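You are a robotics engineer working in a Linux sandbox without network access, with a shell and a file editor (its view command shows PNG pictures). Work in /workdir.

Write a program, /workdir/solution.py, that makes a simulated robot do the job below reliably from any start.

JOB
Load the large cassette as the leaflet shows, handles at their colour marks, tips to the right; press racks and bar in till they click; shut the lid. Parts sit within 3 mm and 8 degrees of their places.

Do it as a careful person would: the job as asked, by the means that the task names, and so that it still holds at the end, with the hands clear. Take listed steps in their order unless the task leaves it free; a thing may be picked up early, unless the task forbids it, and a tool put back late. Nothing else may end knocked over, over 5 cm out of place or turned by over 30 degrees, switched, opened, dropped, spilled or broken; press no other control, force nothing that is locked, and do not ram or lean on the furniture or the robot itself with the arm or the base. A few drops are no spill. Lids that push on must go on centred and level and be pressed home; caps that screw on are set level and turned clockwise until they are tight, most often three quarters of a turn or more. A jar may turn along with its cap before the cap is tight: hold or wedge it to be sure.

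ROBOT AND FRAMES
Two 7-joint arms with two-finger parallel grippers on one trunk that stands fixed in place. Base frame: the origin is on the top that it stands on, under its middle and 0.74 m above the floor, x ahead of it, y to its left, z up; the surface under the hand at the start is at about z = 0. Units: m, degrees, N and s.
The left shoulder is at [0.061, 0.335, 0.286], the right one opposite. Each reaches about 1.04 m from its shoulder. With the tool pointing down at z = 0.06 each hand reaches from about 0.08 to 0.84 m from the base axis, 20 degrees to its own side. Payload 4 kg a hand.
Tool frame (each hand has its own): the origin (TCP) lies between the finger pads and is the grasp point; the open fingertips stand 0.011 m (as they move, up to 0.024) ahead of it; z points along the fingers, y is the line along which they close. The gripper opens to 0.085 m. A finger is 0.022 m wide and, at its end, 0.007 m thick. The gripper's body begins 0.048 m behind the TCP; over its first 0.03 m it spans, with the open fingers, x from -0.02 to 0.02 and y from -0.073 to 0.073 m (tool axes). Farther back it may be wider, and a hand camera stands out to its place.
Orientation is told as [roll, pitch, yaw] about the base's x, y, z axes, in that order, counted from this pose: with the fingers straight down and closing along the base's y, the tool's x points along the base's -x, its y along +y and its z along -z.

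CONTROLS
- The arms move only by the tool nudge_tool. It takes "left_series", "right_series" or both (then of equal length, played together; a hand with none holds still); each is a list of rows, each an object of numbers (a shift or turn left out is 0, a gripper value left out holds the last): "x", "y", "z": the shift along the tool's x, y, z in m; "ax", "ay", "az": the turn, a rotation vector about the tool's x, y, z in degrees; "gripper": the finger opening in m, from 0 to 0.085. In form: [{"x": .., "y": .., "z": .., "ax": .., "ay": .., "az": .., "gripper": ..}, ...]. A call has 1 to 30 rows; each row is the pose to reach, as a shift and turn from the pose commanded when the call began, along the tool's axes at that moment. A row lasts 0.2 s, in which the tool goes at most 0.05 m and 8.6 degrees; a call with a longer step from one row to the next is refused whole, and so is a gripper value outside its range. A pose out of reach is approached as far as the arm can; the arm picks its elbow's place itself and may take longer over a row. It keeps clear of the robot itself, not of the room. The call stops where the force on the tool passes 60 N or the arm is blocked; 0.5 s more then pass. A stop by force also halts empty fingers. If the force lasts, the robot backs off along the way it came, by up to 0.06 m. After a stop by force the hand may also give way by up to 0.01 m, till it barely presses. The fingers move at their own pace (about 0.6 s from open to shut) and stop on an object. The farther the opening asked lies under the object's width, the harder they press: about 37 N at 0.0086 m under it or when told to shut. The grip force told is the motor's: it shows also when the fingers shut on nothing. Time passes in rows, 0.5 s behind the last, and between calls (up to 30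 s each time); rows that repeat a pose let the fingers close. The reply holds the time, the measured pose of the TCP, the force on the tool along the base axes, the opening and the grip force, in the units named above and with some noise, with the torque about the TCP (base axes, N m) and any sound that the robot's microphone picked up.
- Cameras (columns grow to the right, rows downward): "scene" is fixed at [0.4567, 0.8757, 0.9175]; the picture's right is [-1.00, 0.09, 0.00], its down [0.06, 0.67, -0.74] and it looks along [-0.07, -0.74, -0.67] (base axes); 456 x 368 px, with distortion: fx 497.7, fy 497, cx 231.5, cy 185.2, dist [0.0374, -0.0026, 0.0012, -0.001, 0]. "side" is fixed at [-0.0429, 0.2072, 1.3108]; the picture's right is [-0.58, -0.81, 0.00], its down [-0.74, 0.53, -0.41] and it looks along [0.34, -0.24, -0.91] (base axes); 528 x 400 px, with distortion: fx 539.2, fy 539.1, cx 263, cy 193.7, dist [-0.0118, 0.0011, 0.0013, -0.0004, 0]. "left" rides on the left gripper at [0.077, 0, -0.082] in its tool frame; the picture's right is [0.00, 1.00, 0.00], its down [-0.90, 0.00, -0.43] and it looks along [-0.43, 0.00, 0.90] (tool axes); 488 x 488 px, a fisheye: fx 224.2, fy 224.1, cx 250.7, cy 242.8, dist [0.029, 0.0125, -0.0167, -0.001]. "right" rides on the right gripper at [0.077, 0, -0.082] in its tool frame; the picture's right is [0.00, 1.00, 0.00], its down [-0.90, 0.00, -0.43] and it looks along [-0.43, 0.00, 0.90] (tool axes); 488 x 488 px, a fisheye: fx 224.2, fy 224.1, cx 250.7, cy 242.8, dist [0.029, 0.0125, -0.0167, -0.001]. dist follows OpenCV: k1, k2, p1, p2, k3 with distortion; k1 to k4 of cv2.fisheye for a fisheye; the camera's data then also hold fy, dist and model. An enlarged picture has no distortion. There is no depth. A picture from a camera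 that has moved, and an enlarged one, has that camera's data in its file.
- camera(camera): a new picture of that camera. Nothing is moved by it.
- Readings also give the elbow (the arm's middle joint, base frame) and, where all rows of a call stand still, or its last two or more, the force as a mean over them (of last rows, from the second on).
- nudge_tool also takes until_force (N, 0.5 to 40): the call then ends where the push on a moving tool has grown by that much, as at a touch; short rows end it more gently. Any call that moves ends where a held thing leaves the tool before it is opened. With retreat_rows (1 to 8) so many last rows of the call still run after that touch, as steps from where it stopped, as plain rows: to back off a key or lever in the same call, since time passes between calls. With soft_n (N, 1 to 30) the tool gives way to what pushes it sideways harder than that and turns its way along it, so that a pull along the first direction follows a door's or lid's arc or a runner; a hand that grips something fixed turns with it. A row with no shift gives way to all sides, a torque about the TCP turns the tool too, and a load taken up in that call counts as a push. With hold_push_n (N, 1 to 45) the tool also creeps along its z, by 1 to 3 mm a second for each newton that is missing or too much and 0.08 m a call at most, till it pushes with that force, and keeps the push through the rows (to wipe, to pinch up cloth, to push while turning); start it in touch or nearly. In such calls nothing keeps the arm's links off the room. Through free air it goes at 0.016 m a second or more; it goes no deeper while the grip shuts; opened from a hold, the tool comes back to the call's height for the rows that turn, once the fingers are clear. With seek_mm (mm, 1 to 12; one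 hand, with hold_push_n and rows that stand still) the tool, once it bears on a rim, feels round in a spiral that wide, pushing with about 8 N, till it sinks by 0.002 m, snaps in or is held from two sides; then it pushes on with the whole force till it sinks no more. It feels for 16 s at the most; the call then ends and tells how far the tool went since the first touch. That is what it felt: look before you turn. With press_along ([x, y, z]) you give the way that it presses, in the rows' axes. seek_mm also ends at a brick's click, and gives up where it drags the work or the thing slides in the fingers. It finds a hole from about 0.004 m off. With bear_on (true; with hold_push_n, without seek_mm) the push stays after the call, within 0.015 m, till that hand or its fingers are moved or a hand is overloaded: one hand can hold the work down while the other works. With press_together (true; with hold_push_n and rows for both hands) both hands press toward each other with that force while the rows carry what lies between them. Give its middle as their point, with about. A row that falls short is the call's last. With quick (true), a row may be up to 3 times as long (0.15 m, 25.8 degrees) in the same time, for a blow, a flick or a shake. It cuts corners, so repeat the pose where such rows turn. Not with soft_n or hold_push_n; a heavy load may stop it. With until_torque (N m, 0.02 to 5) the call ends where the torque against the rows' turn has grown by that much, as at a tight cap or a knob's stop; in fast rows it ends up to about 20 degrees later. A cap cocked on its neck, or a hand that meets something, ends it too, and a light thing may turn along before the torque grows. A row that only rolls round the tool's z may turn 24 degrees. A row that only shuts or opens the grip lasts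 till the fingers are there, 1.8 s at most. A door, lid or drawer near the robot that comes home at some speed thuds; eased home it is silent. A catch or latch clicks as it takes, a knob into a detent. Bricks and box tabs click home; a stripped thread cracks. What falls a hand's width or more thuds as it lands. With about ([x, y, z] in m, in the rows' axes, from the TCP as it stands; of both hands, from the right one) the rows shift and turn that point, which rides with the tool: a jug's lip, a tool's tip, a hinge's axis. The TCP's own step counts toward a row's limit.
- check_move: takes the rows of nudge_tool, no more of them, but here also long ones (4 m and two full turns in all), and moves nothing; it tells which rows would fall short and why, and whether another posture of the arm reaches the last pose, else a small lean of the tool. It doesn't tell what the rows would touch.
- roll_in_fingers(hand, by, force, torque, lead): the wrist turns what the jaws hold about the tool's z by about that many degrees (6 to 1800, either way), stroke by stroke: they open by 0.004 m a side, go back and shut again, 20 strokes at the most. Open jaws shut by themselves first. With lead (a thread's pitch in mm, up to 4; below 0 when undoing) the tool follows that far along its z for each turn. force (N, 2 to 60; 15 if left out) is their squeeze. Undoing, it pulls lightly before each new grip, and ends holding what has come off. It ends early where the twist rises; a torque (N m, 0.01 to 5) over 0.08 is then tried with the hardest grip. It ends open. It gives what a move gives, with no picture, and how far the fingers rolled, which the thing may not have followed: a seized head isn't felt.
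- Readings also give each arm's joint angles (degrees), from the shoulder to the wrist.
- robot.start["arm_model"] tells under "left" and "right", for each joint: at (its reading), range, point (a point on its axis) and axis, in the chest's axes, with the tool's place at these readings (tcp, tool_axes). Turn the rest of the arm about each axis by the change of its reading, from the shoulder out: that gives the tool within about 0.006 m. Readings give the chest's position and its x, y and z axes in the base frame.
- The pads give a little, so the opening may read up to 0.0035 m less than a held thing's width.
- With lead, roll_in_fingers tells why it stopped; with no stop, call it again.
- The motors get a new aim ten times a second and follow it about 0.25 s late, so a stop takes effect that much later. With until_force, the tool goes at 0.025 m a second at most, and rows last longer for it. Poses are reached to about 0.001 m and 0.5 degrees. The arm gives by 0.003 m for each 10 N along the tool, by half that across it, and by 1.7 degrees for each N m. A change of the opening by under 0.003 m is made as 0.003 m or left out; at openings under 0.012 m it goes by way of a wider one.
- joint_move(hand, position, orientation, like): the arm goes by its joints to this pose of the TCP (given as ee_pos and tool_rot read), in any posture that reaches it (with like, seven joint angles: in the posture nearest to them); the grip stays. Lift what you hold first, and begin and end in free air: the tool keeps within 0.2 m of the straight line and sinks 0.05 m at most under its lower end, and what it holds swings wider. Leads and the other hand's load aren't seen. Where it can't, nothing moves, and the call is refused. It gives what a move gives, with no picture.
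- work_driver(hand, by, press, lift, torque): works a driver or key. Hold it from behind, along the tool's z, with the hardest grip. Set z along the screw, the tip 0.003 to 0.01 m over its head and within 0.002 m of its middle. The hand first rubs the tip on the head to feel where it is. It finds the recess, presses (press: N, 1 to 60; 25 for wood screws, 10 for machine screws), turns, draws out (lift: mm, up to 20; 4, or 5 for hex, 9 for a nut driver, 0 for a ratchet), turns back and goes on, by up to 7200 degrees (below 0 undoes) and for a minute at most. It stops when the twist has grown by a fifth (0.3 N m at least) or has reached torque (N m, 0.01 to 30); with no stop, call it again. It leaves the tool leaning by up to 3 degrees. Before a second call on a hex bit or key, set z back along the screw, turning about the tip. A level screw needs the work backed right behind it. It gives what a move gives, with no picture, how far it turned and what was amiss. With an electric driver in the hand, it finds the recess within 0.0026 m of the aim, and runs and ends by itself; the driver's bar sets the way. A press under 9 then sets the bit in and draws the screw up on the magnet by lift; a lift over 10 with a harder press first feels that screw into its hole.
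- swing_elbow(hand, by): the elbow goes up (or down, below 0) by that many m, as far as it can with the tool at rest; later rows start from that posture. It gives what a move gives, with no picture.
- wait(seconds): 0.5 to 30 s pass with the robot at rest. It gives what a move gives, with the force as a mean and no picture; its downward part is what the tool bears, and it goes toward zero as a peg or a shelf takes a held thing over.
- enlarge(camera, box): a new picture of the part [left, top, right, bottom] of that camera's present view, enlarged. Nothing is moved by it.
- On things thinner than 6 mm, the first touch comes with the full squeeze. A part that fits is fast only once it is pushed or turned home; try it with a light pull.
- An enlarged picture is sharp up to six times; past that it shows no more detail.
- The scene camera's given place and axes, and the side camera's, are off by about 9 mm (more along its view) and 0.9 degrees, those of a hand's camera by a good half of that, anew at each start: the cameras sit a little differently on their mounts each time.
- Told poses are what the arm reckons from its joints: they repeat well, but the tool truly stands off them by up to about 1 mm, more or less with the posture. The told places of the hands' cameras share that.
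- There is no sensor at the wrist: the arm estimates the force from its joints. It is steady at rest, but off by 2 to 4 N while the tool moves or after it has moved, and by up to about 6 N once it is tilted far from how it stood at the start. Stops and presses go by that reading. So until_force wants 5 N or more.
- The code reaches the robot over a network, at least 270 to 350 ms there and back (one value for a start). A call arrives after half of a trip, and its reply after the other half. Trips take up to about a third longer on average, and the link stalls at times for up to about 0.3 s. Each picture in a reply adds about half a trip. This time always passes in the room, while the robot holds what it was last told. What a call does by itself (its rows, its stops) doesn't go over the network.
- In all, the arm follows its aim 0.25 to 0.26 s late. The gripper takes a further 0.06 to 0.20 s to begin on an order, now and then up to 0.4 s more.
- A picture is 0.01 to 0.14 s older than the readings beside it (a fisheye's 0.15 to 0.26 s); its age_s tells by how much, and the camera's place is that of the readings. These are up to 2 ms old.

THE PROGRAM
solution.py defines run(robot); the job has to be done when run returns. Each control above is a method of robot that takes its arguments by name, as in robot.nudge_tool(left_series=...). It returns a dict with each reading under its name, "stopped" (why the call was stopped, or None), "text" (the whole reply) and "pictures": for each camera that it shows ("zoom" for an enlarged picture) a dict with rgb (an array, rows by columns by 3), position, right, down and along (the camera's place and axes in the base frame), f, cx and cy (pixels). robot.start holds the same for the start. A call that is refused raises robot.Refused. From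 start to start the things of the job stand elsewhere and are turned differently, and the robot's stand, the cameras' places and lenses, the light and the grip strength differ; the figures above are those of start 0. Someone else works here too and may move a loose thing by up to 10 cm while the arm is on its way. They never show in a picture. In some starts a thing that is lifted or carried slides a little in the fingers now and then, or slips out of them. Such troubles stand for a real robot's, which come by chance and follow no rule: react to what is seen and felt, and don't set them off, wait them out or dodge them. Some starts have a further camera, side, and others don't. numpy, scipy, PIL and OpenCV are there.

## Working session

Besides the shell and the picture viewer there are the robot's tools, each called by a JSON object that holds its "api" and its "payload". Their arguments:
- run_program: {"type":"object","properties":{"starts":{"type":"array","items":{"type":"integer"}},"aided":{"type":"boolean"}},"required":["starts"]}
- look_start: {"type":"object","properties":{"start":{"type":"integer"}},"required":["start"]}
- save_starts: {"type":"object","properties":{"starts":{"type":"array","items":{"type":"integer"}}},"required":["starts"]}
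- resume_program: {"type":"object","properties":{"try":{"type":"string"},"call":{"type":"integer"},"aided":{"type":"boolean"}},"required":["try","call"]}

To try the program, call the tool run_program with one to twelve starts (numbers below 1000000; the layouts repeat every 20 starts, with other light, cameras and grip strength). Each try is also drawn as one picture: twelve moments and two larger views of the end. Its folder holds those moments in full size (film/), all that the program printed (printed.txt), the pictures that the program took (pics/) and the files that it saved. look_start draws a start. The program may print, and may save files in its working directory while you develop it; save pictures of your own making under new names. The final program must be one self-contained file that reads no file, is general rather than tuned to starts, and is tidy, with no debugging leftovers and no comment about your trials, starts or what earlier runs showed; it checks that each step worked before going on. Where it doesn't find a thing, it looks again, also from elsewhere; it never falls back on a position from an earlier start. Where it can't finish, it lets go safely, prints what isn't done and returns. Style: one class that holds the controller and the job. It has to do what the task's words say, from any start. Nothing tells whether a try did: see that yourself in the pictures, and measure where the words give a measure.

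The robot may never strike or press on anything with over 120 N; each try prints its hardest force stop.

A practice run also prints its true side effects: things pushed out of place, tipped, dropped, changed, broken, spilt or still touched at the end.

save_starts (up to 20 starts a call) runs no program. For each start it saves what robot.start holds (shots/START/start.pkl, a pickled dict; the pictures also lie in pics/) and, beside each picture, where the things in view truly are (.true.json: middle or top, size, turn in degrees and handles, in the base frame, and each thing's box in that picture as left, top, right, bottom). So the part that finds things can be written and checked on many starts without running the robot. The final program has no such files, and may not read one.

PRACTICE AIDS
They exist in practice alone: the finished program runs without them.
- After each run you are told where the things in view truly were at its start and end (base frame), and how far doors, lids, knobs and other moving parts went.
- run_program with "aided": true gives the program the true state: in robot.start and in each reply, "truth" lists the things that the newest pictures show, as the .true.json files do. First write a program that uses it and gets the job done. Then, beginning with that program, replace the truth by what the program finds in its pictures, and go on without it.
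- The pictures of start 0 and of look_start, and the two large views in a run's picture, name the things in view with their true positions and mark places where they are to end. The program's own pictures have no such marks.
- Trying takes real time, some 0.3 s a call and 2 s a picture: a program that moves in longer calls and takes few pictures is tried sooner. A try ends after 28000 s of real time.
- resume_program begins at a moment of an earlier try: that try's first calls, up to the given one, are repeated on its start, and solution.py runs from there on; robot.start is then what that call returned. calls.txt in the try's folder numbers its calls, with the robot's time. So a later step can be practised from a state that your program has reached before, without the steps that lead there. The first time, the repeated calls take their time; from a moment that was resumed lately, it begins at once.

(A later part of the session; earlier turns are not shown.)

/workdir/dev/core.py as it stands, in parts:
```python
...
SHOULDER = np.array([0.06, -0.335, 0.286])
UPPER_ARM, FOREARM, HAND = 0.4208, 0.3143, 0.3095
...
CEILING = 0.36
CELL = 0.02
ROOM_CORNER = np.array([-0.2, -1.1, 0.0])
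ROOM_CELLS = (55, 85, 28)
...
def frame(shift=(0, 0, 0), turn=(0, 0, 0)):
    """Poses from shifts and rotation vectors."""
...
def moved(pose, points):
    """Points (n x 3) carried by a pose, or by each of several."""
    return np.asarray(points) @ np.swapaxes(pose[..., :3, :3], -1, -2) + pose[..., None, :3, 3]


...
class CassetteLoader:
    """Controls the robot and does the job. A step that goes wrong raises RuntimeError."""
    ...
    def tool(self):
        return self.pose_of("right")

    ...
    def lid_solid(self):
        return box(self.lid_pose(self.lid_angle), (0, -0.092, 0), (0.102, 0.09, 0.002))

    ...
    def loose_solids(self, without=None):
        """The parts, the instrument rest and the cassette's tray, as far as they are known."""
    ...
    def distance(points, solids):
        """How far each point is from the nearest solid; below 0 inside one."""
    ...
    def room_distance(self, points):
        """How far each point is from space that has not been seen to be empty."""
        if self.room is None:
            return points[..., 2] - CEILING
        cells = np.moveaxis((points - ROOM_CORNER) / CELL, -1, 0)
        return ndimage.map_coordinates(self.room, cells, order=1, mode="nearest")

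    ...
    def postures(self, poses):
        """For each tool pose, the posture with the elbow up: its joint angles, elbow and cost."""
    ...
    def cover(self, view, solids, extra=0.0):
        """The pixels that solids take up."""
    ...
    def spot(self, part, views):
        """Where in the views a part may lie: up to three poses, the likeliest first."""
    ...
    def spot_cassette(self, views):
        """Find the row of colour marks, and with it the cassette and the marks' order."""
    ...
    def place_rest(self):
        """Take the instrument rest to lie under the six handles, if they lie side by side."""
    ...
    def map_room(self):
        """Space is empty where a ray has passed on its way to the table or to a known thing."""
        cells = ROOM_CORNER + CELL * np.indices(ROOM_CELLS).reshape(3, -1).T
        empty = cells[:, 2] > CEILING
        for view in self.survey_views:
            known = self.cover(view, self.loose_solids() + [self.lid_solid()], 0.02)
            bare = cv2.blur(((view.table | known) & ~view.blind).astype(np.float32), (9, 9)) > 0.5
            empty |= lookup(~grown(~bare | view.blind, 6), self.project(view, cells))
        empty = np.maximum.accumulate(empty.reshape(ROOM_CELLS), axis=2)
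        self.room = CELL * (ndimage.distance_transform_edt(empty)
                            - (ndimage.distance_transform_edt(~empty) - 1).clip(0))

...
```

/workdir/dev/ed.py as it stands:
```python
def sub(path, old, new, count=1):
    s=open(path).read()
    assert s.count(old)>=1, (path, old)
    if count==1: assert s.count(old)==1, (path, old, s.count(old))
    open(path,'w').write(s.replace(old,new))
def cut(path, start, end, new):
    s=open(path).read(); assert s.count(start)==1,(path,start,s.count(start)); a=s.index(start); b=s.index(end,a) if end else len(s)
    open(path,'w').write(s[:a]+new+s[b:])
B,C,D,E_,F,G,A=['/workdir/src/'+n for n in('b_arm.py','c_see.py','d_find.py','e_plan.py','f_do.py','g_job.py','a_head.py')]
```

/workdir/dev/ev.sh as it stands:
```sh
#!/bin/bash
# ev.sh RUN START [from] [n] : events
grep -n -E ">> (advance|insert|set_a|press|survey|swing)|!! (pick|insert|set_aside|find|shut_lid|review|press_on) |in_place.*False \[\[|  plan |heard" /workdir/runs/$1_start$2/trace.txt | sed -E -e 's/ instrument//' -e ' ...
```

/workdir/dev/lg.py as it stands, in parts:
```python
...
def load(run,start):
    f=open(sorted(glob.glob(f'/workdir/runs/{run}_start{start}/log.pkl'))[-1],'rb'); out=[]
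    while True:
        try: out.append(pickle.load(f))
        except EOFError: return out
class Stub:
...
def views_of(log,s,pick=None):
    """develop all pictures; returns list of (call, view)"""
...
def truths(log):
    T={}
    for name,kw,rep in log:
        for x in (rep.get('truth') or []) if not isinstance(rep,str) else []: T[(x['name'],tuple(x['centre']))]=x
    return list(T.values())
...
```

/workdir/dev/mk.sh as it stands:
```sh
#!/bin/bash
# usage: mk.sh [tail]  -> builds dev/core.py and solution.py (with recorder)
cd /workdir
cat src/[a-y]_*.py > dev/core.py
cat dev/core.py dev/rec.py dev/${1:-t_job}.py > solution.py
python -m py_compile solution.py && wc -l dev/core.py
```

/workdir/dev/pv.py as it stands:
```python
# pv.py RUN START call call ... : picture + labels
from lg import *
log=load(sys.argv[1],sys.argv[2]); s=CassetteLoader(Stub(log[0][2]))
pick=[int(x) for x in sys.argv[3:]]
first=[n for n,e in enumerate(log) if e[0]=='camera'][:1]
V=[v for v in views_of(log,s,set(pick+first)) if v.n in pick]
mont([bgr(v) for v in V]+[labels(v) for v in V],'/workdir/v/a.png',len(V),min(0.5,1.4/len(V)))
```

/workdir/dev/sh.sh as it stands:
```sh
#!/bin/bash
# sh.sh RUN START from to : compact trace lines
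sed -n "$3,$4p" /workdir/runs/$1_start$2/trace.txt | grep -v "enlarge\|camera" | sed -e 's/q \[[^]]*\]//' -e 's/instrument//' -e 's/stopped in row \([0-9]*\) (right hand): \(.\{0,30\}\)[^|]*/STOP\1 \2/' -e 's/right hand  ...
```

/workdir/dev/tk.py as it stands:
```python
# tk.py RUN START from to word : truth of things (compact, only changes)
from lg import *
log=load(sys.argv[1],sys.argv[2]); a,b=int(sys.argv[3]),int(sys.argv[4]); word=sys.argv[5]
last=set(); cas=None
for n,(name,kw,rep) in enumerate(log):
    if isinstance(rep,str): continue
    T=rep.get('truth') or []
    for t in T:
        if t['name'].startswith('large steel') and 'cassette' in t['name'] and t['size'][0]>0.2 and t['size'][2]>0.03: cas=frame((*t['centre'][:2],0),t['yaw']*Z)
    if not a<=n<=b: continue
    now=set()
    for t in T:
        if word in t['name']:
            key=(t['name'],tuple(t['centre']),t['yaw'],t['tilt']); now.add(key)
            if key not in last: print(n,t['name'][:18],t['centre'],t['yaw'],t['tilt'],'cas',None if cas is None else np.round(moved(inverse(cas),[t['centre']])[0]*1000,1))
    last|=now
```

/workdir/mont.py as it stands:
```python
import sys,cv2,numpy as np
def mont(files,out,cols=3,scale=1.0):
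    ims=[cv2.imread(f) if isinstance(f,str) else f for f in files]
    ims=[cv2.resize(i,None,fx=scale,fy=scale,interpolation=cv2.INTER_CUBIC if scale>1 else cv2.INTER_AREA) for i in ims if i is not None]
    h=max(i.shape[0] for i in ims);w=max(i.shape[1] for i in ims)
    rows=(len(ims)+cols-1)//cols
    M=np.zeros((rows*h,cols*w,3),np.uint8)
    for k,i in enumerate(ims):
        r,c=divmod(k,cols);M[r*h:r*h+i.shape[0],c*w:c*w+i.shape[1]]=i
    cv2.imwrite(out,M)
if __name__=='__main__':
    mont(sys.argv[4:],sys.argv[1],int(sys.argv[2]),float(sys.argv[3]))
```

```bash
cd /workdir/dev; ./sh.sh 014 3 47 56 130;  python3 tk.py 014 3 26 34 rack | cut -c1-70; for s in 0 9; do n=$(grep -n "missed the" ../runs/014_start$s/trace.txt | head -1 | cut -d: -f1); ./sh.sh 014 $s $((n-8)) $n 150; done
```

```text
   plan first rack P(0.1582 -0.6482 0.0060 y-170.1 p-0.0 r-90.0) -> plan c=1.2 seat=None roll=-18.0 g=P(-0.0000 -0.0240 0.0147 y13
>> pick [first rack P(0.1582 -0.6482 0.0060 y-170.1 p-0.0 r-90.0)]
#29 t=65 [0.161,-0.6622,0.0901] [-0.1,0.1,99.6] F [-3.2,-0.1,0.9] g 0.0853  
#30 t=67 [0.1605,-0.6629,0.0899] [-0.1,0.2,99.6] F [-2.7,0.1,0.5] g 0.0181  
#32 t=70 [0.1603,-0.6616,0.0604] [0.1,-0.2,100.1] F [0.1,-0.4,-0.2] g 0.0181  
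#33 t=73 [0.1593,-0.6631,0.0301] [-0.1,0.2,100.1] F [0.3,-0.2,2.6] g 0.0181  
#34 t=74 [0.1593,-0.6631,0.0302] [-0.1,0.2,100.1] F [0.2,-0.3,2.7] g 0.008  
  !! pick the fingers missed the first rack
  !! advance the fingers missed the first rack
26 notched rack [0.265, -0.582, 0.009] -101.0 0 cas [ -63.4 -171.6    
26 notched rack [0.157, -0.648, 0.006] 100.0 90 cas [-163.9 -248.5    
32 notched rack [0.198, -0.709, 0.006] 101.0 90 cas [-116.8 -304.9    
>> pick [first rack P(0.6173 -0.1431 0.0088 y-165.3 p0.0 r-0.0)]
#47 t=101 [0.6173,-0.1426,0.0904] [0.1,0.0,-165.4] F [0.8,1.9,-1.8] g 0.0184  
#48 swing t=103 [0.6177,-0.1428,0.0915] [0.1,0.1,-165.2] F [0.9,1.8,-0.7] g 0.0184  oor
#49 t=104 [0.6176,-0.1428,0.0913] [0.0,0.1,-165.2] F [1.0,1.8,-0.9] g 0.0236  
#51 t=106 [0.617,-0.1438,0.0606] [0.0,-0.1,-165.7] F [0.0,1.8,-1.2] g 0.0236  
#52 t=109 [0.6165,-0.1439,0.0315] [0.0,0.0,-165.2] F [-1.3,2.5,0.4] g 0.0236  
#53 t=110 [0.6166,-0.1438,0.0317] [0.0,0.0,-165.2] F [-1.3,2.4,0.4] g 0.0  
  !! pick the fingers missed the first rack
   plan second rack P(0.6484 -0.4583 0.0088 y164.8 p-0.0 r180.0) -> plan c=7.0 seat=None roll=130.0 g=P(0.0000 0.0000 -0.0253 y180.0 p0.0 r-0.0)  
>> pick [second rack P(0.6484 -0.4583 0.0088 y164.8 p-0.0 r180.0)]
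#138 t=261 [0.6483,-0.4593,0.0939] [0.3,-0.1,164.8] F [-1.6,0.5,0.0] g 0.0184  
#139 t=262 [0.6484,-0.4593,0.094] [0.2,0.0,165.0] F [-1.9,0.6,0.2] g 0.0235  
#141 t=264 [0.6471,-0.4583,0.0643] [-0.3,0.1,164.5] F [-0.8,1.3,0.0] g 0.0235  
#142 t=267 [0.647,-0.4589,0.0337] [0.2,-0.1,165.0] F [-1.2,1.1,0.7] g 0.0235  
#143 t=268 [0.6471,-0.4589,0.0341] [0.2,-0.1,165.0] F [-1.3,1.1,0.7] g 0.0  
  !! pick the fingers missed the second rack
```

```bash
cd /workdir/dev; python3 tk.py 014 0 36 54 rack | cut -c1-55; ./ev.sh 014 9 0 32; python3 tk.py 014 9 136 146 rack | cut -c1-55
```

```text
36 notched rack [0.3, -0.308, 0.009] -90.0 0 cas [ -32.
36 notched rack [0.614, -0.137, 0.071] -75.0 15 cas [29
37 notched rack [0.614, -0.137, 0.07] -75.0 15 cas [293
38 notched rack [0.614, -0.138, 0.025] -75.0 17 cas [29
39 notched rack [0.615, -0.139, 0.011] -75.0 17 cas [29
40 notched rack [0.616, -0.143, 0.009] -75.0 0 cas [294
51 notched rack [0.613, -0.207, 0.009] -75.0 0 cas [287
4:>> survey []
35:>> advance [first rack P(.180 -.387 .003 y119 p0 r179)]
45: plan c=9 seat=None roll=90 g=P(-.012 .024 .000 y-150 p-0 r-90) 
55:>> set_aside []
67:>> advance [first rack P(.265 -.385 .006 y90 p0 r90)]
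76: plan c=0 seat=None roll=18 g=P(-.000 .021 .018 y-90 p80 r-180) 
85:>> set_aside []
99:>> advance [first rack P(.685 -.420 .008 y150 p0 r0)]
109: plan c=0 seat -.037 y-90 r0 roll=0 g=P(.000 .000 .022 y180 p0 r180) 
119:>> insert []
133:#86 heard: snap
145:>> advance [second rack P(.151 -.566 .002 y106 p-0 r179)]
156: plan c=2 seat=None roll=18 g=P(-.000 .021 .018 y-90 p80 r-180) 
165:>> set_aside []
172: !! set_aside stopped in row 9 (right hand): the arm was blocked; the commanded pose is now the measured one
179: !! review stopped in row 3 (right hand): the arm was blocked (forearm on something outside); the commanded pose is now the me
188:>> set_aside []
202: !! set_aside stopped in row 2 (right hand): the arm was blocked (forearm on something outside); the commanded pose is now the
212:>> advance [second rack P(.649 -.454 .010 y165 p-0 r17)]
222: plan c=7 seat=None roll=130 g=P(.000 .000 -.025 y180 p0 r-0) 
230: !! pick the fingers missed the second rack
240:>> advance [second rack P(.647 -.458 .008 y164 p-0 r180)]
251: plan c=2 seat .037 y-90 r0 roll=0 g=P(.000 .000 .022 y180 p0 r180) 
263:>> insert []
279:#175 heard: snap
293:>> advance [black P(.317 -.015 .004 y74 p0 r-0)]
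309: plan c=3 seat -.015 y0 r-14 roll=0 g=P(.014 .007 .019 y176 p9 r-158) 
318:>> insert []
340: off black [[4.1,-0.5,0.0,0.0,0.0,-0.3]] 
341:>> advance [black P(.432 -.260 .019 y-166 p-0 r-0)]
350: off black [[3.2,-0.4,0.0,-0.0,-0.0,-0.4]] 
351: plan c=4 seat -.015 y0 r0 roll=0 g=P(-.048 .007 .019 y3 p9 r158) 
136 notched rack [0.474, -0.315, 0.015] -166.0 0 cas [-
136 notched rack [0.649, -0.458, 0.009] -105.0 0 cas [-
141 notched rack [0.619, -0.522, 0.009] -104.0 0 cas [-
```

```bash
cd /workdir/dev; sed -n '163,203p' ../runs/014_start9/trace.txt | grep -v "enlarge\|fit_c\|measure\|!!" | sed -e 's/, /,/g' -e 's/ nudge//' -e 's/(right hand): the arm was//' | cut -c1-175; python3 - <<'E'
from lg import *
log=load('014',9)
for n in range(108,128):
    r=log[n][2]
    if 'right_elbow' in r and r['stopped']: print(n,r['right_elbow'],r['right_joint angles'])
for t in truths(log[:40]):
    if t['centre'][1]<-0.6 or t['centre'][0]>0.55: print(t['name'],t['centre'],t['size'],t['yaw'])
E
```

```text
#105 t=197 [0.1727,-0.5592,0.0286] [0.1,-10.0,-164.9] F [-2.1,0.4,4.9] g 0.0143 q [106,-34,158,140,63,24,9] 
#106 t=199 [0.1794,-0.5568,0.0787] [-0.2,-10.2,-164.7] F [-0.8,1.0,-1.5] g 0.0143 q [96,-26,143,137,46,35,23] 
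>> set_aside []
   check_grasp  -> . in tool P(0.0141 0.0006 -0.0260 y-90.2 p0.5 r80.2) ov=0.89/0.71
   free_spot second rack P(0.1612 -0.5627 0.0556 y105.0 p0.6 r90.6) -> P(0.6500 -0.4550 0.0102 y165.0 p0.0 r18.0)  
#108 t=203 [0.4161,-0.5441,0.0998] [-18.1,18.3,-140.5] F [0.1,1.2,-0.1] g 0.0143 q [99,-56,121,97,25,63,59] 
#109 swing t=206 [0.4166,-0.5444,0.0998] [-18.0,18.4,-140.6] F [-0.1,0.9,2.0] g 0.0143 q [129,-40,175,96,-18,62,100] right hand out of reach,approached as far as the arm can: 
#111 t=210 [0.5645,-0.4957,0.1536] [-14.8,48.0,-122.8] F [1.0,0.3,1.5] g 0.0143 q [119,-59,143,72,-15,76,104] the right forearm leant on something,up to 8 N
>> review []
>> find_cassette []
>> review []
>> find_cassette []
#113 t=216 [0.6136,-0.4724,0.2483] [0.9,20.9,-100.6] F [0.7,1.5,1.6] g 0.0143 q [137,-44,146,62,2,81,96] the right forearm leant on something,up to 22 N
#114 t=219 [0.4812,-0.4,0.1881] [-0.1,0.0,-90.3] F [-1.3,1.6,0.5] g 0.0143 q [138,-28,138,102,22,59,81] 
#116 t=221 [0.3927,-0.3559,0.254] [0.1,-0.2,-89.7] F [0.2,0.0,-0.3] g 0.0143 q [128,-9,130,111,8,64,89] 
>> set_aside []
   check_grasp  -> . in tool P(0.0140 0.0007 -0.0258 y-89.9 p0.4 r80.1) ov=0.90/0.71
   free_spot second rack P(0.3943 -0.3706 0.2279 y-179.7 p0.4 r80.5) -> P(0.6500 -0.4550 0.0102 y165.0 p0.0 r18.0)  
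#119 t=227 [0.6094,-0.3845,0.2991] [4.7,37.9,-97.8] F [-0.3,1.3,1.9] g 0.0143 q [126,-46,124,70,-2,75,91] 
#120 swing t=229 [0.6099,-0.3844,0.2989] [4.8,37.8,-97.7] F [1.0,1.5,2.6] g 0.0143 q [140,-38,157,69,-25,80,107] right hand out of reach,approached as far as the arm can: row 
#121 t=233 [0.6448,-0.4697,0.094] [0.1,62.5,-105.3] F [1.6,2.6,2.6] g 0.0143 q [127,-75,148,56,-27,80,121] 
   check_grasp  -> . in tool P(0.0137 0.0008 -0.0258 y-90.1 p0.6 r80.1) ov=0.91/0.71
#123 t=235 [0.6443,-0.4707,0.049] [0.5,61.9,-105.4] F [0.6,1.3,3.0] g 0.0143 q [128,-78,149,55,-26,78,124] 
#124 t=237 [0.6448,-0.4702,0.0347] [0.5,61.9,-104.8] F [0.7,1.6,2.8] g 0.0143 q [128,-80,149,54,-25,78,124] 
#125 t=238 [0.6447,-0.4704,0.0349] [0.9,62.3,-104.5] F [1.3,2.0,3.1] g 0.0184 q [128,-81,149,54,-25,78,125] 
#126 t=240 [0.6404,-0.4871,0.0446] [0.9,62.3,-104.5] F [1.6,1.5,3.5] g 0.0184 q [127,-80,148,52,-24,81,124] 
110 [0.261, -0.6482, 0.475] [119.6, -63.8, 144.4, 72.4, -14.1, 72.3, 107.1]
112 [0.256, -0.633, 0.503] [120.1, -59.5, 142.3, 66.8, -14.6, 80.3, 101.4]
127 [0.323, -0.6501, 0.3598] [127.0, -80.2, 149.2, 51.3, -24.9, 82.3, 124.2]
mouth prop [0.35, -0.85, 0.129] [0.034, 0.026, 0.018] 110.0
leaflet [0.598, 0.031, 0.133] [0.42, 0.193, 0.265] -92.0Traceback (most recent call last):
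  File "<stdin>", line 7, in <module>
KeyError: 'size'
```

```bash
cd /workdir/dev; python3 - <<'E'
from lg import *
log=load('014',9)
seen=set()
for t in truths(log):
    if t['centre'][1]<-0.6 and t['name'] not in seen and 'rack' not in t['name']: seen.add(t['name']); print({k:v for k,v in t.items() if k in('name','centre','size','yaw','foot_top_z')})
s=CassetteLoader(Stub(log[0][2]))
for n in (110,111,112,113,127):
    s.reading=log[n][2]; print(n,s.reading['right_elbow'],(s.tool@frame(-HAND*Z))[:3,3].round(3),s.postures(s.tool[None])[1].round(3),s.tool[:3,3])
ims=[]
for n in (0,110,127):
    P=log[n][2]['pictures']; print(list(P))
    ims+= [cv2.resize(P[k]['rgb'][:,:,::-1],(456,368)) for k in ('scene','side') if k in P]
mont(ims,'/workdir/v/a.png',2,1)
E
```

```text
{'name': 'mouth prop', 'centre': [0.35, -0.85, 0.129], 'size': [0.034, 0.026, 0.018], 'yaw': 110.0, 'foot_top_z': [0.12, 0.138]}
{'name': 'ultraviolet cabinet door', 'centre': [0.433, -0.924, 0.237]}
110 [0.261, -0.6482, 0.475] [ 0.511 -0.725  0.302] [[ 0.331 -0.569  0.507]] [ 0.5652 -0.4946  0.103 ]
111 [0.2501, -0.636, 0.5048] [ 0.51  -0.725  0.354] [[ 0.316 -0.557  0.535]] [ 0.5645 -0.4957  0.1536]
112 [0.256, -0.633, 0.503] [ 0.524 -0.733  0.373] [[ 0.319 -0.557  0.533]] [ 0.5761 -0.5012  0.1741]
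113 [0.285, -0.5161, 0.5889] [ 0.589 -0.58   0.537] [[ 0.31  -0.451  0.604]] [ 0.6136 -0.4724  0.2483]
127 [0.323, -0.6501, 0.3598] [ 0.566 -0.754  0.189] [[ 0.375 -0.596  0.383]] [ 0.6364 -0.4885  0.0475]
['scene', 'right', 'left', 'side']
[]
[]
```

```bash
cd /workdir/dev; python3 - <<'E'
from lg import *
log=load('014',9)
P=log[0][2]['pictures']
ims=[cv2.resize(P[k]['rgb'][:,:,::-1],(500,400)) for k in ('scene','side')]
C=[n for n,e in enumerate(log) if e[0]=='camera'][3:5]
ims+=[cv2.resize(log[n][2]['pictures']['right']['rgb'][:,:,::-1],(500,400)) for n in C]
for n in C: print(log[n][2]['pictures']['right']['position'],log[n][2]['pictures']['right']['right'])
mont(ims,'/workdir/v/a.png',2,1)
E
```

```text
[ 0.331  -0.4576  0.4811] [ 1.     -0.0051  0.0001]
[ 0.2594 -0.6694  0.4802] [-1.      0.005  -0.0022]
```

View /workdir/v/a.png

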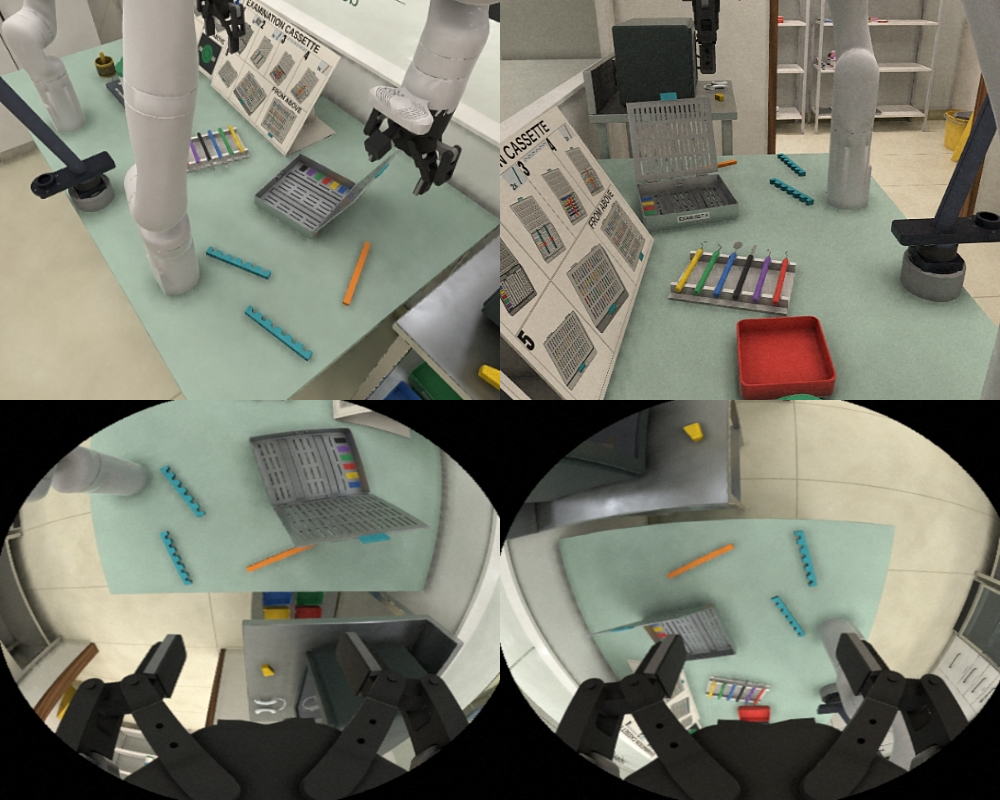

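```bash
cd /workdir/dev; cat > t13.py <<'E'
# t13.py RUN START... : room map as a height picture
from lg import *
ims=[]
for st in sys.argv[2:]:
    log=load(sys.argv[1],st); s=CassetteLoader(Stub(log[0][2]))
    C=[n for n,e in enumerate(log) if e[0]=='camera'][:5]
    s.survey_views=views_of(log,s,set(C)); s.spot_cassette(s.survey_views)
    for p in reversed(s.parts): p.pose=next(iter(s.spot(p,s.survey_views)),None)
    s.place_rest(); s.map_room()
    if st=='9': print(s.room_distance(np.array([[0.511,-0.725,0.302],[0.566,-0.754,0.189],[0.567,-0.735,0.18]])))
    h=(s.room<=0).sum(2)*CELL
    im=cv2.applyColorMap((h/0.4*255).astype(np.uint8),cv2.COLORMAP_TURBO)
    im=cv2.resize(im[::-1,::-1],None,fx=6,fy=6,interpolation=cv2.INTER_NEAREST)
    px=lambda p:(int((ROOM_CELLS[1]-0.5-(p[1]-ROOM_CORNER[1])/CELL)*6),int((ROOM_CELLS[0]-0.5-(p[0]-ROOM_CORNER[0])/CELL)*6))
    for t in {t['name']:t for t in truths(log[:30])}.values():
        if 'size' in t:
            P=moved(frame(t['centre'],t['yaw']*Z),np.array([(-1,-1,0),(1,-1,0),(1,1,0),(-1,1,0)])*t['size']/2)
            cv2.polylines(im,[np.array([px(p) for p in P])],True,(255,255,255))
        else: cv2.circle(im,px(t['centre']),3,(255,255,255))
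    cv2.circle(im,px(SHOULDER),8,(0,255,0)); ims.append(im)
    if st=='9':
        for p in ([0.511,-0.725],[0.566,-0.754]): cv2.circle(im,px(p),14,(255,0,255))
mont(ims,'/workdir/v/a.png',2,1)
E
python3 t13.py 014 9 3 4 6
```

```text
[0.1311 0.0911 0.0815]
```

View /workdir/v/a.png

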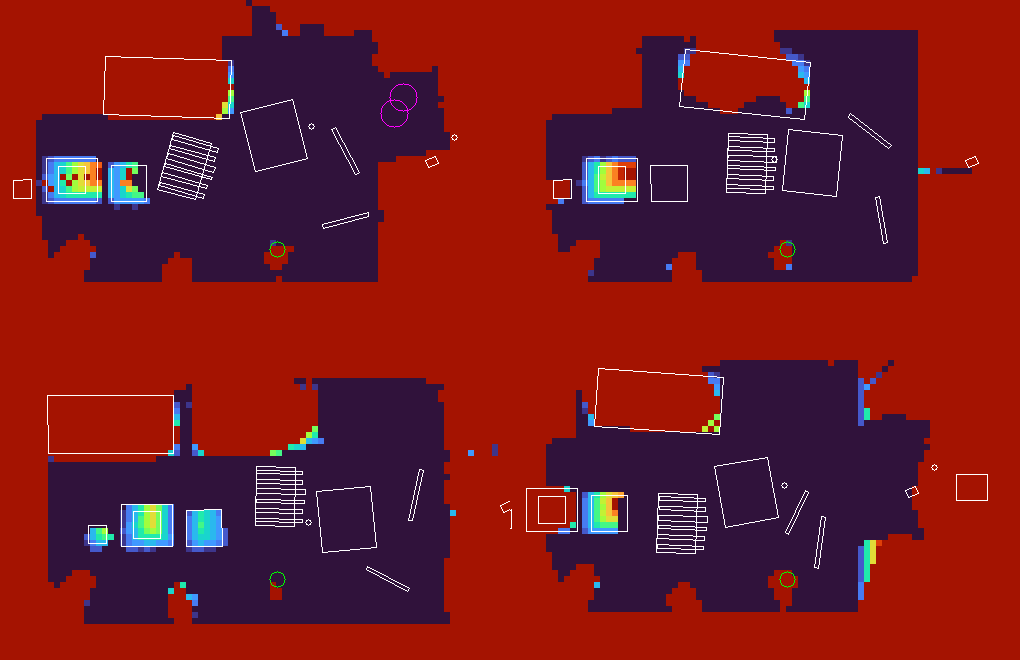

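```bash
cd /workdir/dev; python3 - <<'E'
from ed import *
sub(D,'''        """Space is empty where a ray has passed on its way to the table or to a known thing."""''','''        """Space is empty where a ray has passed on its way to the table or to a low, known thing."""''')
sub(D,'''        empty = cells[:, 2] > CEILING
''','''        empty = (cells[:, 2] > CEILING) | (self.distance(cells, [self.lid_solid()]) < 0.04)
''')
sub(D,"self.cover(view, self.loose_solids() + [self.lid_solid()], 0.02)","self.cover(view, self.loose_solids(), 0.02)")
E
./mk.sh; python3 t13.py 014 9 3 4 6 8 0
```

```text
1526 dev/core.py
[-0.0445 -0.074  -0.055 ]
```

View /workdir/v/a.png

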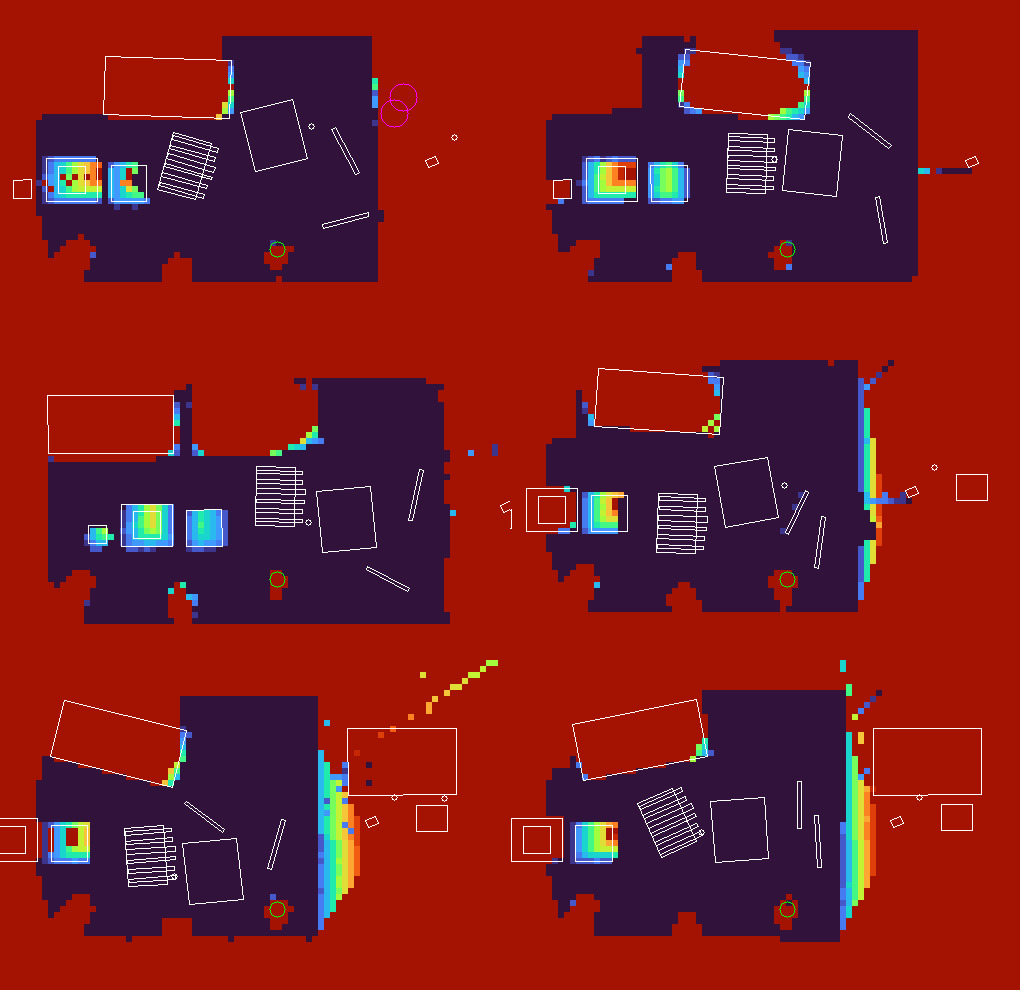

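```bash
cd /workdir/dev; ./ev.sh 014 4 0 24; n=$(grep -n "insert" ../runs/014_start4/trace.txt | sed -n 3p | cut -d: -f1); ./sh.sh 014 4 $((n+16)) $((n+62)) 120 | grep -v "^#"
```

```text
4:>> survey []
35:>> advance [first rack P(.071 -.699 -.009 y62 p0 r90)]
47: plan c=0 seat .037 y90 r0 roll=0 g=P(.000 .000 .022 y-0 p0 r180) 
58:>> insert []
75:#50 heard: snap
88:>> advance [second rack P(.060 -.706 .014 y61 p4 r179)]
98: plan c=0 seat=None roll=18 g=P(-.000 .021 .018 y-90 p80 r-180) 
108:>> set_aside []
123:>> advance [second rack P(.615 -.665 .008 y120 p0 r0)]
133: plan c=0 seat -.037 y-90 r0 roll=0 g=P(.004 .000 .023 y-0 p-10 r180) 
143:>> insert []
176:>> advance [second rack P(.222 -.569 .016 y-85 p0 r-0)]
186:>> press_on [~]
209:>> advance [second rack P(.222 -.570 .014 y-85 p0 r0)]
218: off second rack [[2.4,-0.2,-0.0,0.1,180.0,-0.0],[-2.4,0.2,-0.0,-180.0,0.1,0.0]] 
219: plan c=7 seat=None roll=-130 g=P(-.004 -.000 -.026 y180 p10 r0) 
228:>> set_aside []
242:>> advance [second rack P(.440 -.700 .006 y-165 p0 r-90)]
252: plan c=0 seat -.037 y90 r0 roll=0 g=P(-.004 .000 .023 y180 p-10 r180) 
261:>> insert []
277:#187 heard: snap
289:>> advance [black P(.308 -.332 .006 y90 p-1 r-0)]
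305: plan c=3 seat -.015 y0 r0 roll=0 g=P(-.012 .000 .021 y180 p-30 r180) 
317:>> insert []
>> review []
>> find_cassette []
   fit_cassette  -> 0.849 P(0.2598 -0.5659 0.0000 y5.1 p0.0 r0.0) 
>> advance [black  P(0.3089 -0.3323 0.0065 y90.1 p-1.0 r-0.0)]
>> find [black  P(0.3089 -0.3323 0.0065 y90.1 p-1.0 r-0.0)]
   spot black  P(0.3089 -0.3323 0.0065 y90.1 p-1.0 r-0.0) -> [P(0.3205 -0.3268 0.0117 y89.5 p-0.7 r-0.0)]  
   measure black  P(0.3205 -0.3268 0.0116 y89.4 p-0.9 r0.0) -> True  ov=0.93/1.00
   measure black  P(0.3205 -0.3253 0.0190 y89.6 p-0.0 r-0.0) -> True  ov=0.90/1.00
   measure purple  P(0.2773 -0.3355 0.0107 y90.5 p-0.3 r0.0) -> False  ov=0.58/1.00
   measure green  P(0.3730 -0.3302 0.0026 y89.5 p-1.1 r-0.0) -> False  ov=0.58/1.00
   measure red  P(0.2562 -0.3242 0.0190 y89.5 p0.0 r-0.0) -> True  ov=0.91/1.00
   measure yellow  P(0.4081 -0.3293 0.0103 y90.8 p3.5 r-0.0) -> False  ov=0.58/1.00
   measure blue  P(0.3431 -0.3322 0.0088 y90.2 p1.2 r-0.0) -> False  ov=0.59/1.00
   in_place black  P(0.3205 -0.3253 0.0190 y-90.4 p0.0 r0.0) -> False [] 
   plan black  P(0.3205 -0.3253 0.0190 y-90.4 p0.0 r0.0) -> plan c=3.7 seat=P(-0.0150 -0.0625 0.0190 y0.0 p0.0 r0.0) rol
>> pick [black  P(0.3205 -0.3253 0.0190 y-90.4 p0.0 r0.0)]
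>> insert []
```

```bash
cd /workdir/dev; ./sh.sh 014 4 317 400 120 | grep -v "^#\|Traceback\|File\|\^\|~\|^    " | head -36; python3 tk.py 014 4 64 100 rack | cut -c1-55 | tail -14
```

```text
>> insert []
   check_grasp  -> . in tool P(-0.0006 0.0001 -0.0276 y-0.4 p-32.0 r-0.3) ov=0.94/1.00
   fit_cassette  -> 0.844 P(0.2594 -0.5658 0.0000 y5.0 p0.0 r0.0) 
   check_grasp  -> . in tool P(-0.0007 -0.0003 -0.0278 y-0.6 p-31.4 r-0.4) ov=0.89/1.00
   fit_cassette  -> 0.741 P(0.2591 -0.5656 0.0000 y5.2 p0.0 r0.0) 
>> review []
>> find_cassette []
   fit_cassette  -> 0.977 P(0.2596 -0.5665 0.0000 y5.0 p0.0 r0.0) 
   measure black  P(0.2479 -0.6293 0.0190 y4.4 p-0.0 r0.0) -> True  ov=0.86/0.90
   in_place black  P(0.2479 -0.6293 0.0190 y4.4 p-0.0 r0.0) -> False [[-2.1,0.8,-0.0,0.0,0.0,-0.5]] 
>> advance [black  P(0.2479 -0.6293 0.0190 y4.4 p-0.0 r0.0)]
>> find [black  P(0.2479 -0.6293 0.0190 y4.4 p-0.0 r0.0)]
   spot black  P(0.2479 -0.6293 0.0190 y4.4 p-0.0 r0.0) -> [P(0.3579 -0.5853 0.0173 y-83.9 p5.2 r-0.1)]  
   measure black  P(0.3575 -0.5854 0.0180 y-85.0 p7.3 r0.0) -> True  ov=0.86/1.00
   measure black  P(0.3575 -0.5854 0.0180 y-85.0 p7.3 r0.0) -> False  ov=0.48/1.00
   spot black  P(0.3575 -0.5854 0.0180 y-85.0 p7.3 r0.0) -> []  
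>> survey []
   spot black  P(0.3575 -0.5854 0.0180 y-85.0 p7.3 r0.0) -> [P(0.2932 -0.6512 0.0076 y3.5 p2.6 r-0.0) P(0.2391 -0.6348 0
   spot black  P(0.2932 -0.6512 0.0076 y3.5 p2.6 r-0.0) -> [P(0.3623 -0.5833 0.0095 y-86.0 p1.9 r0.0)]  
   measure black  P(0.3637 -0.5833 0.0050 y-85.6 p0.0 r0.0) -> True  ov=0.84/1.00
   measure black  P(0.3637 -0.5833 0.0050 y-85.6 p0.0 r0.0) -> False  ov=0.48/1.00
   spot black  P(0.2391 -0.6348 0.0086 y-2.1 p-2.1 r-0.1) -> [P(0.3577 -0.5852 0.0189 y-82.2 p4.0 r0.1)]  
   measure black  P(0.3571 -0.5850 0.0200 y-83.3 p5.6 r0.0) -> True  ov=0.84/1.00
   measure black  P(0.3571 -0.5850 0.0200 y-83.3 p5.6 r0.0) -> False  ov=0.46/1.00
   spot black  P(0.6508 -0.1342 0.0110 y-30.3 p-16.6 r-1.2) -> []  
   measure black  P(0.6508 -0.1342 0.0110 y-30.3 p-16.6 r-1.2) -> False  ov=0.16/1.00
  !! find it is not to be seen
  !! advance it is not to be seen
>> review []
>> find_cassette []
   fit_cassette  -> 0.959 P(0.2598 -0.5662 0.0000 y5.0 p0.0 r0.0) 
71 notched rack [0.066, -0.706, 0.057] -43.0 90 cas [-2
72 notched rack [0.066, -0.706, 0.058] -45.0 90 cas [-2
73 notched rack [0.338, -0.685, 0.06] -154.0 55 cas [  
74 notched rack [0.338, -0.684, 0.06] -154.0 55 cas [  
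75 notched rack [0.616, -0.665, 0.07] -150.0 14 cas [ 3
78 notched rack [0.615, -0.664, 0.024] -150.0 16 cas [ 
79 notched rack [0.615, -0.665, 0.01] -150.0 17 cas [ 3
80 notched rack [0.611, -0.666, 0.009] -150.0 0 cas [ 3
94 notched rack [0.612, -0.666, 0.009] -150.0 0 cas [ 3
95 notched rack [0.609, -0.661, 0.062] -151.0 0 cas [ 3
96 notched rack [0.486, -0.626, 0.067] 130.0 11 cas [22
97 notched rack [0.374, -0.592, 0.07] 58.0 9 cas [112.2
98 notched rack [0.223, -0.568, 0.076] 5.0 0 cas [-36.1
100 notched rack [0.223, -0.57, 0.036] 5.0 1 cas [-36.3
```

```bash
cd /workdir/dev; ./sh.sh 014 4 147 218 110 | grep -v ">>\|fit_c" | awk 'NR<6||NR%3==0||/measure/' | head -36; python3 tk.py 014 4 101 150 rack | cut -c1-55 | grep -v "0.29[0-9]" | head
```

```text
   check_grasp  -> . in tool P(0.0010 0.0004 -0.0246 y180.0 p9.3 r0.3) ov=0.94/0.90
#100 t=199 [0.2231,-0.5746,0.059] [0.1,-9.3,94.8] F [-1.3,1.1,0.1] g 0.0119  
   check_grasp  -> . in tool P(0.0011 0.0003 -0.0244 y179.8 p9.5 r0.3) ov=0.93/0.90
#102 t=200 [0.2244,-0.5735,0.0587] [0.2,-9.3,95.3] F [-0.2,0.2,-0.2] g 0.0119  
#103 t=203 [0.2232,-0.5745,0.041] [0.2,-9.1,94.8] F [-1.1,0.2,1.6] g 0.0119  STOP7 the force on the tool chang
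#104 t=204 [0.2233,-0.5746,0.0406] [0.1,-9.1,94.8] F [-2.2,1.5,5.9] g 0.0119  
#107 t=207 [0.2233,-0.5747,0.0405] [0.0,-9.2,94.8] F [-1.9,2.3,23.3] g 0.0119  
#110 t=210 [0.2233,-0.5748,0.0405] [0.0,-9.2,94.8] F [-3.2,3.9,38.9] g 0.0119  
#113 t=213 [0.2227,-0.5743,0.0406] [0.3,-9.4,94.8] F [-0.7,1.4,1.3] g 0.0119  
#116 t=217 [0.2236,-0.5826,0.0896] [0.3,-9.3,94.8] F [-0.4,0.6,0.1] g 0.0168  
#121 t=224 [0.2584,-0.5033,0.1532] [0.0,-0.2,60.3] F [-0.2,0.1,1.3] g 0.0168  
   measure second rack P(0.2229 -0.5749 0.0224 y-85.1 p-0.4 r0.8) -> True  ov=0.86/1.00
#123 t=227 [0.3494,-0.5539,0.1609] [0.3,0.4,60.1] F [-1.9,1.0,0.8] g 0.0168  
   measure second rack P(0.2228 -0.5706 0.0148 y-85.2 p0.0 r0.0) -> True  ov=0.87/1.00
#125 t=229 [0.349,-0.5537,0.1608] [0.1,0.3,60.1] F [-1.6,1.0,0.4] g 0.0  
#128 t=237 [0.2226,-0.5686,0.0508] [-9.7,0.2,-175.4] F [-0.8,0.4,1.8] g 0.0  STOP12 the force on the tool chan
#131 t=240 [0.2226,-0.5686,0.0506] [-9.7,0.2,-175.4] F [-1.9,2.4,17.2] g 0.0  
#134 t=243 [0.2228,-0.5688,0.0505] [-9.7,0.2,-175.4] F [-3.2,4.3,33.0] g 0.0  
#137 t=246 [0.2229,-0.569,0.0504] [-9.5,0.3,-175.4] F [-3.2,5.6,48.7] g 0.0  
#140 t=252 [0.26,-0.4897,0.1881] [0.1,0.0,89.9] F [-1.2,0.4,0.4] g 0.0  
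   spot second rack P(0.2229 -0.5708 0.0148 y-85.2 p0.0 r0.0) -> [P(0.2229 -0.5766 0.0281 y94.9 p0.3 r180.0)] 
   measure second rack P(0.2229 -0.5764 0.0283 y94.9 p0.2 r179.8) -> True  ov=0.91/1.00
   measure second rack P(0.2229 -0.5716 0.0148 y94.9 p-0.0 r-180.0) -> True  ov=0.83/1.00
101 notched rack [0.223, -0.57, 0.036] 5.0 1 cas [-36.3
102 notched rack [0.224, -0.57, 0.036] 5.0 1 cas [-35.3
103 notched rack [0.223, -0.571, 0.018] 5.0 2 cas [-36.
113 notched rack [0.222, -0.57, 0.018] 5.0 2 cas [-37.3
136 notched rack [0.223, -0.57, 0.018] 5.0 2 cas [-36.3
```

```bash
cd /workdir/dev; grep -n "enlarge" ../runs/014_start4/trace.txt | awk -F: '$1>122 && $1<220' | cut -c1-14 | tr '\n' ' '; sed -n '262,280p' ../src/c_see.py
```

```text
126:#84 enlarg 130:#87 enlarg 138:#91 enlarg 147:#99 enlarg 151:#101 enlar 172:#118 enlar 174:#120 enlar 179:#122 enlar 183:#124 enlar 205:#141 enlar 207:#143 enlar 212:#145 enlar 216:#147 enlar         """How far a part that lies loose may be from a guess."""
        return (shift, shift, shift, 0.01 if part.shape is HANDLE else turn / 4, turn, turn)

    def spot(self, part, views):
        """Where in the views a part may lie: up to three poses, the likeliest first."""
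        akin = [other.pose[:3, 3] for other in self.parts
                if other.shape is part.shape and other.pose is not None
                and (other is part or part.shape is HANDLE)]
        found = [(overlap * min(1, 0.3 + share), pose) for view in views
                 for pose, overlap, share in self.sightings(part, view)
                 if -0.02 < pose[2, 3] < 0.07 and overlap > 0.5]
        poses = []
        for _, pose in sorted(found, key=lambda entry: min(
                [length(entry[1][:3, 3] - spot) for spot in akin], default=0) - entry[0]):
            if part.shape is HANDLE and part.pose is not None and pose[:3, 0] @ part.pose[:3, 0] < 0:
                pose = pose @ about(Z, 180)
            if all(length(pose[:2, 3] - other[:2, 3]) > 0.03 for other in poses):
                poses.append(pose)
        return poses[:3]
```

```bash
cd /workdir/dev; python3 - <<'E'
from lg import *
log=load('014',4)
ims=[cv2.resize(log[n][2]['pictures']['zoom']['rgb'][:,:,::-1],(500,500)) for n in (118,122,124,147)]
mont(ims,'/workdir/v/a.png',2,1)
E
```

```text
(no output)
```

View /workdir/v/a.png

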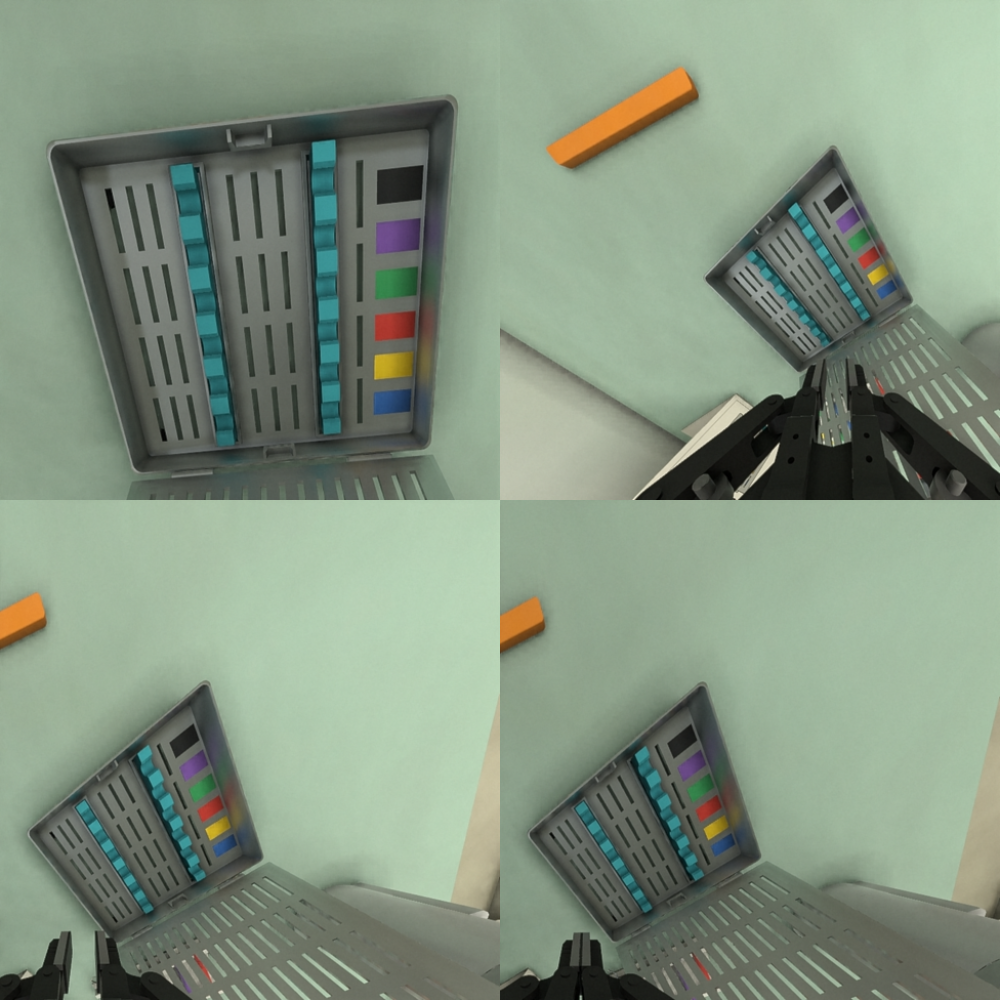

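```bash
cd /workdir/dev; ./ev.sh 014 6 0 30; grep -n "enlarge" ../runs/014_start6/trace.txt | awk -F: '$1>30 && $1<260' | cut -c1-9 | tr '\n' ' '
```

```text
4:>> survey []
35:>> advance [first rack P(.283 -.542 .008 y-158 p-0 r-90)]
46: plan c=0 seat=None roll=-18 g=P(-.000 -.021 .018 y90 p80 r180) 
51: !! pick the first rack is no longer where it was
62:>> advance [first rack P(.282 -.531 .006 y-158 p-0 r-90)]
82: plan c=4 seat .037 y90 r0 roll=0 g=P(-.015 .000 .023 y180 p-40 r180) 
91:>> insert []
102: !! insert the cassette is no longer where it was
112:>> set_aside []
125:>> advance [first rack P(.475 .000 .008 y-75 p0 r0)]
135: plan c=0 seat -.037 y-90 r0 roll=0 g=P(.000 .000 .022 y180 p0 r180) 
144:>> insert []
150: !! insert the first rack has slid too far in the fingers
160:>> set_aside []
172:>> advance [first rack P(.475 .000 .008 y-75 p0 r0)]
181: plan c=0 seat -.037 y-90 r0 roll=0 g=P(.000 .000 .022 y-0 p0 r180) 
192:>> insert []
208:#127 heard: snap
220:>> advance [second rack P(.278 -.523 .001 y-159 p1 r-0)]
231: plan c=0 seat=None roll=-18 g=P(-.000 -.021 .018 y90 p80 r180) 
236: !! pick the second rack is no longer where it was
247:>> advance [second rack P(.282 -.531 .006 y-157 p-0 r-90)]
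257: plan c=0 seat=None roll=-18 g=P(-.000 -.021 .018 y90 p80 r180) 
262: !! pick the second rack is no longer where it was
273:>> advance [second rack P(.282 -.531 .006 y-157 p-0 r-90)]
283: plan c=0 seat=None roll=-18 g=P(-.000 -.021 .018 y90 p80 r180) 
288: !! pick the second rack is no longer where it was
299:>> advance [second rack P(.282 -.531 .006 y-157 p-0 r-90)]
309: plan c=0 seat=None roll=-18 g=P(-.000 -.021 .018 y90 p80 r180) 
314: !! pick the second rack is no longer where it was
32:#22 en 39:#25 en 43:#27 en 50:#30 en 58:#34 en 60:#36 en 66:#39 en 70:#41 en 76:#45 en 79:#47 en 86:#50 en 95:#58 en 99:#60 en 108:#63 e 110:#65 e 113:#66 e 118:#69 e 129:#77 e 132:#79 e 139:#82 e 147:#89 e 156:#92 e 158:#94 e 161:#95 e 165:#97 e 175:#104  178:#106  187:#111  195:#118  199:#120  216:#133  218:#135  224:#138  228:#140  235:#143  243:#147  245:#149  251:#152  254:#154  
```

```bash
cd /workdir/dev; python3 pv.py 014 6 30 143 58 60; ./sh.sh 014 6 92 102 130; ./sh.sh 014 6 145 150 130; python3 tk.py 014 6 26 62 "large steel" | cut -c1-60
```

```text
#55 t=117 [0.2153,-0.4408,0.2495] [-6.4,-25.8,-176.1] F [-0.2,-2.0,-2.2] g 0.012  
#56 t=121 [0.244,-0.3143,0.25] [5.8,-22.9,-117.4] F [-1.1,1.0,0.1] g 0.012  
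#57 t=125 [0.3113,-0.1905,0.0982] [0.3,-39.9,-80.3] F [-1.1,-2.3,0.0] g 0.012  
   check_grasp  -> . in tool P(-0.0029 0.0010 -0.0290 y-0.8 p-39.9 r-0.6) ov=0.94/1.00
   fit_cassette  -> 0.680 P(0.3499 -0.1983 0.0000 y-169.7 p0.0 r0.0) 
#59 t=127 [0.3085,-0.1889,0.0594] [-0.2,-39.7,-79.1] F [-1.1,-2.1,0.5] g 0.012  
   check_grasp  -> . in tool P(-0.0027 0.0010 -0.0288 y-0.7 p-39.7 r-0.5) ov=0.93/1.00
   fit_cassette  -> 0.526 P(0.3499 -0.1977 0.0000 y-169.6 p0.0 r0.0) 
  !! insert the cassette is no longer where it was
#87 t=174 [0.4289,-0.099,0.0899] [0.0,0.1,-170.8] F [-1.5,-1.9,-0.5] g 0.012  
#88 t=177 [0.3854,-0.1928,0.098] [0.0,-0.1,100.6] F [-0.5,-2.2,0.0] g 0.012  
   check_grasp  -> . in tool P(0.0610 0.0010 -0.0222 y-0.3 p-5.0 r-0.1) ov=0.76/1.00
   fit_cassette  -> 0.742 P(0.3490 -0.1990 0.0000 y-169.5 p0.0 r0.0) 
  !! insert the first rack has slid too far in the fingers
26 large steel casset [0.349, -0.199, 0.018] -170.0 0 cas [-
```

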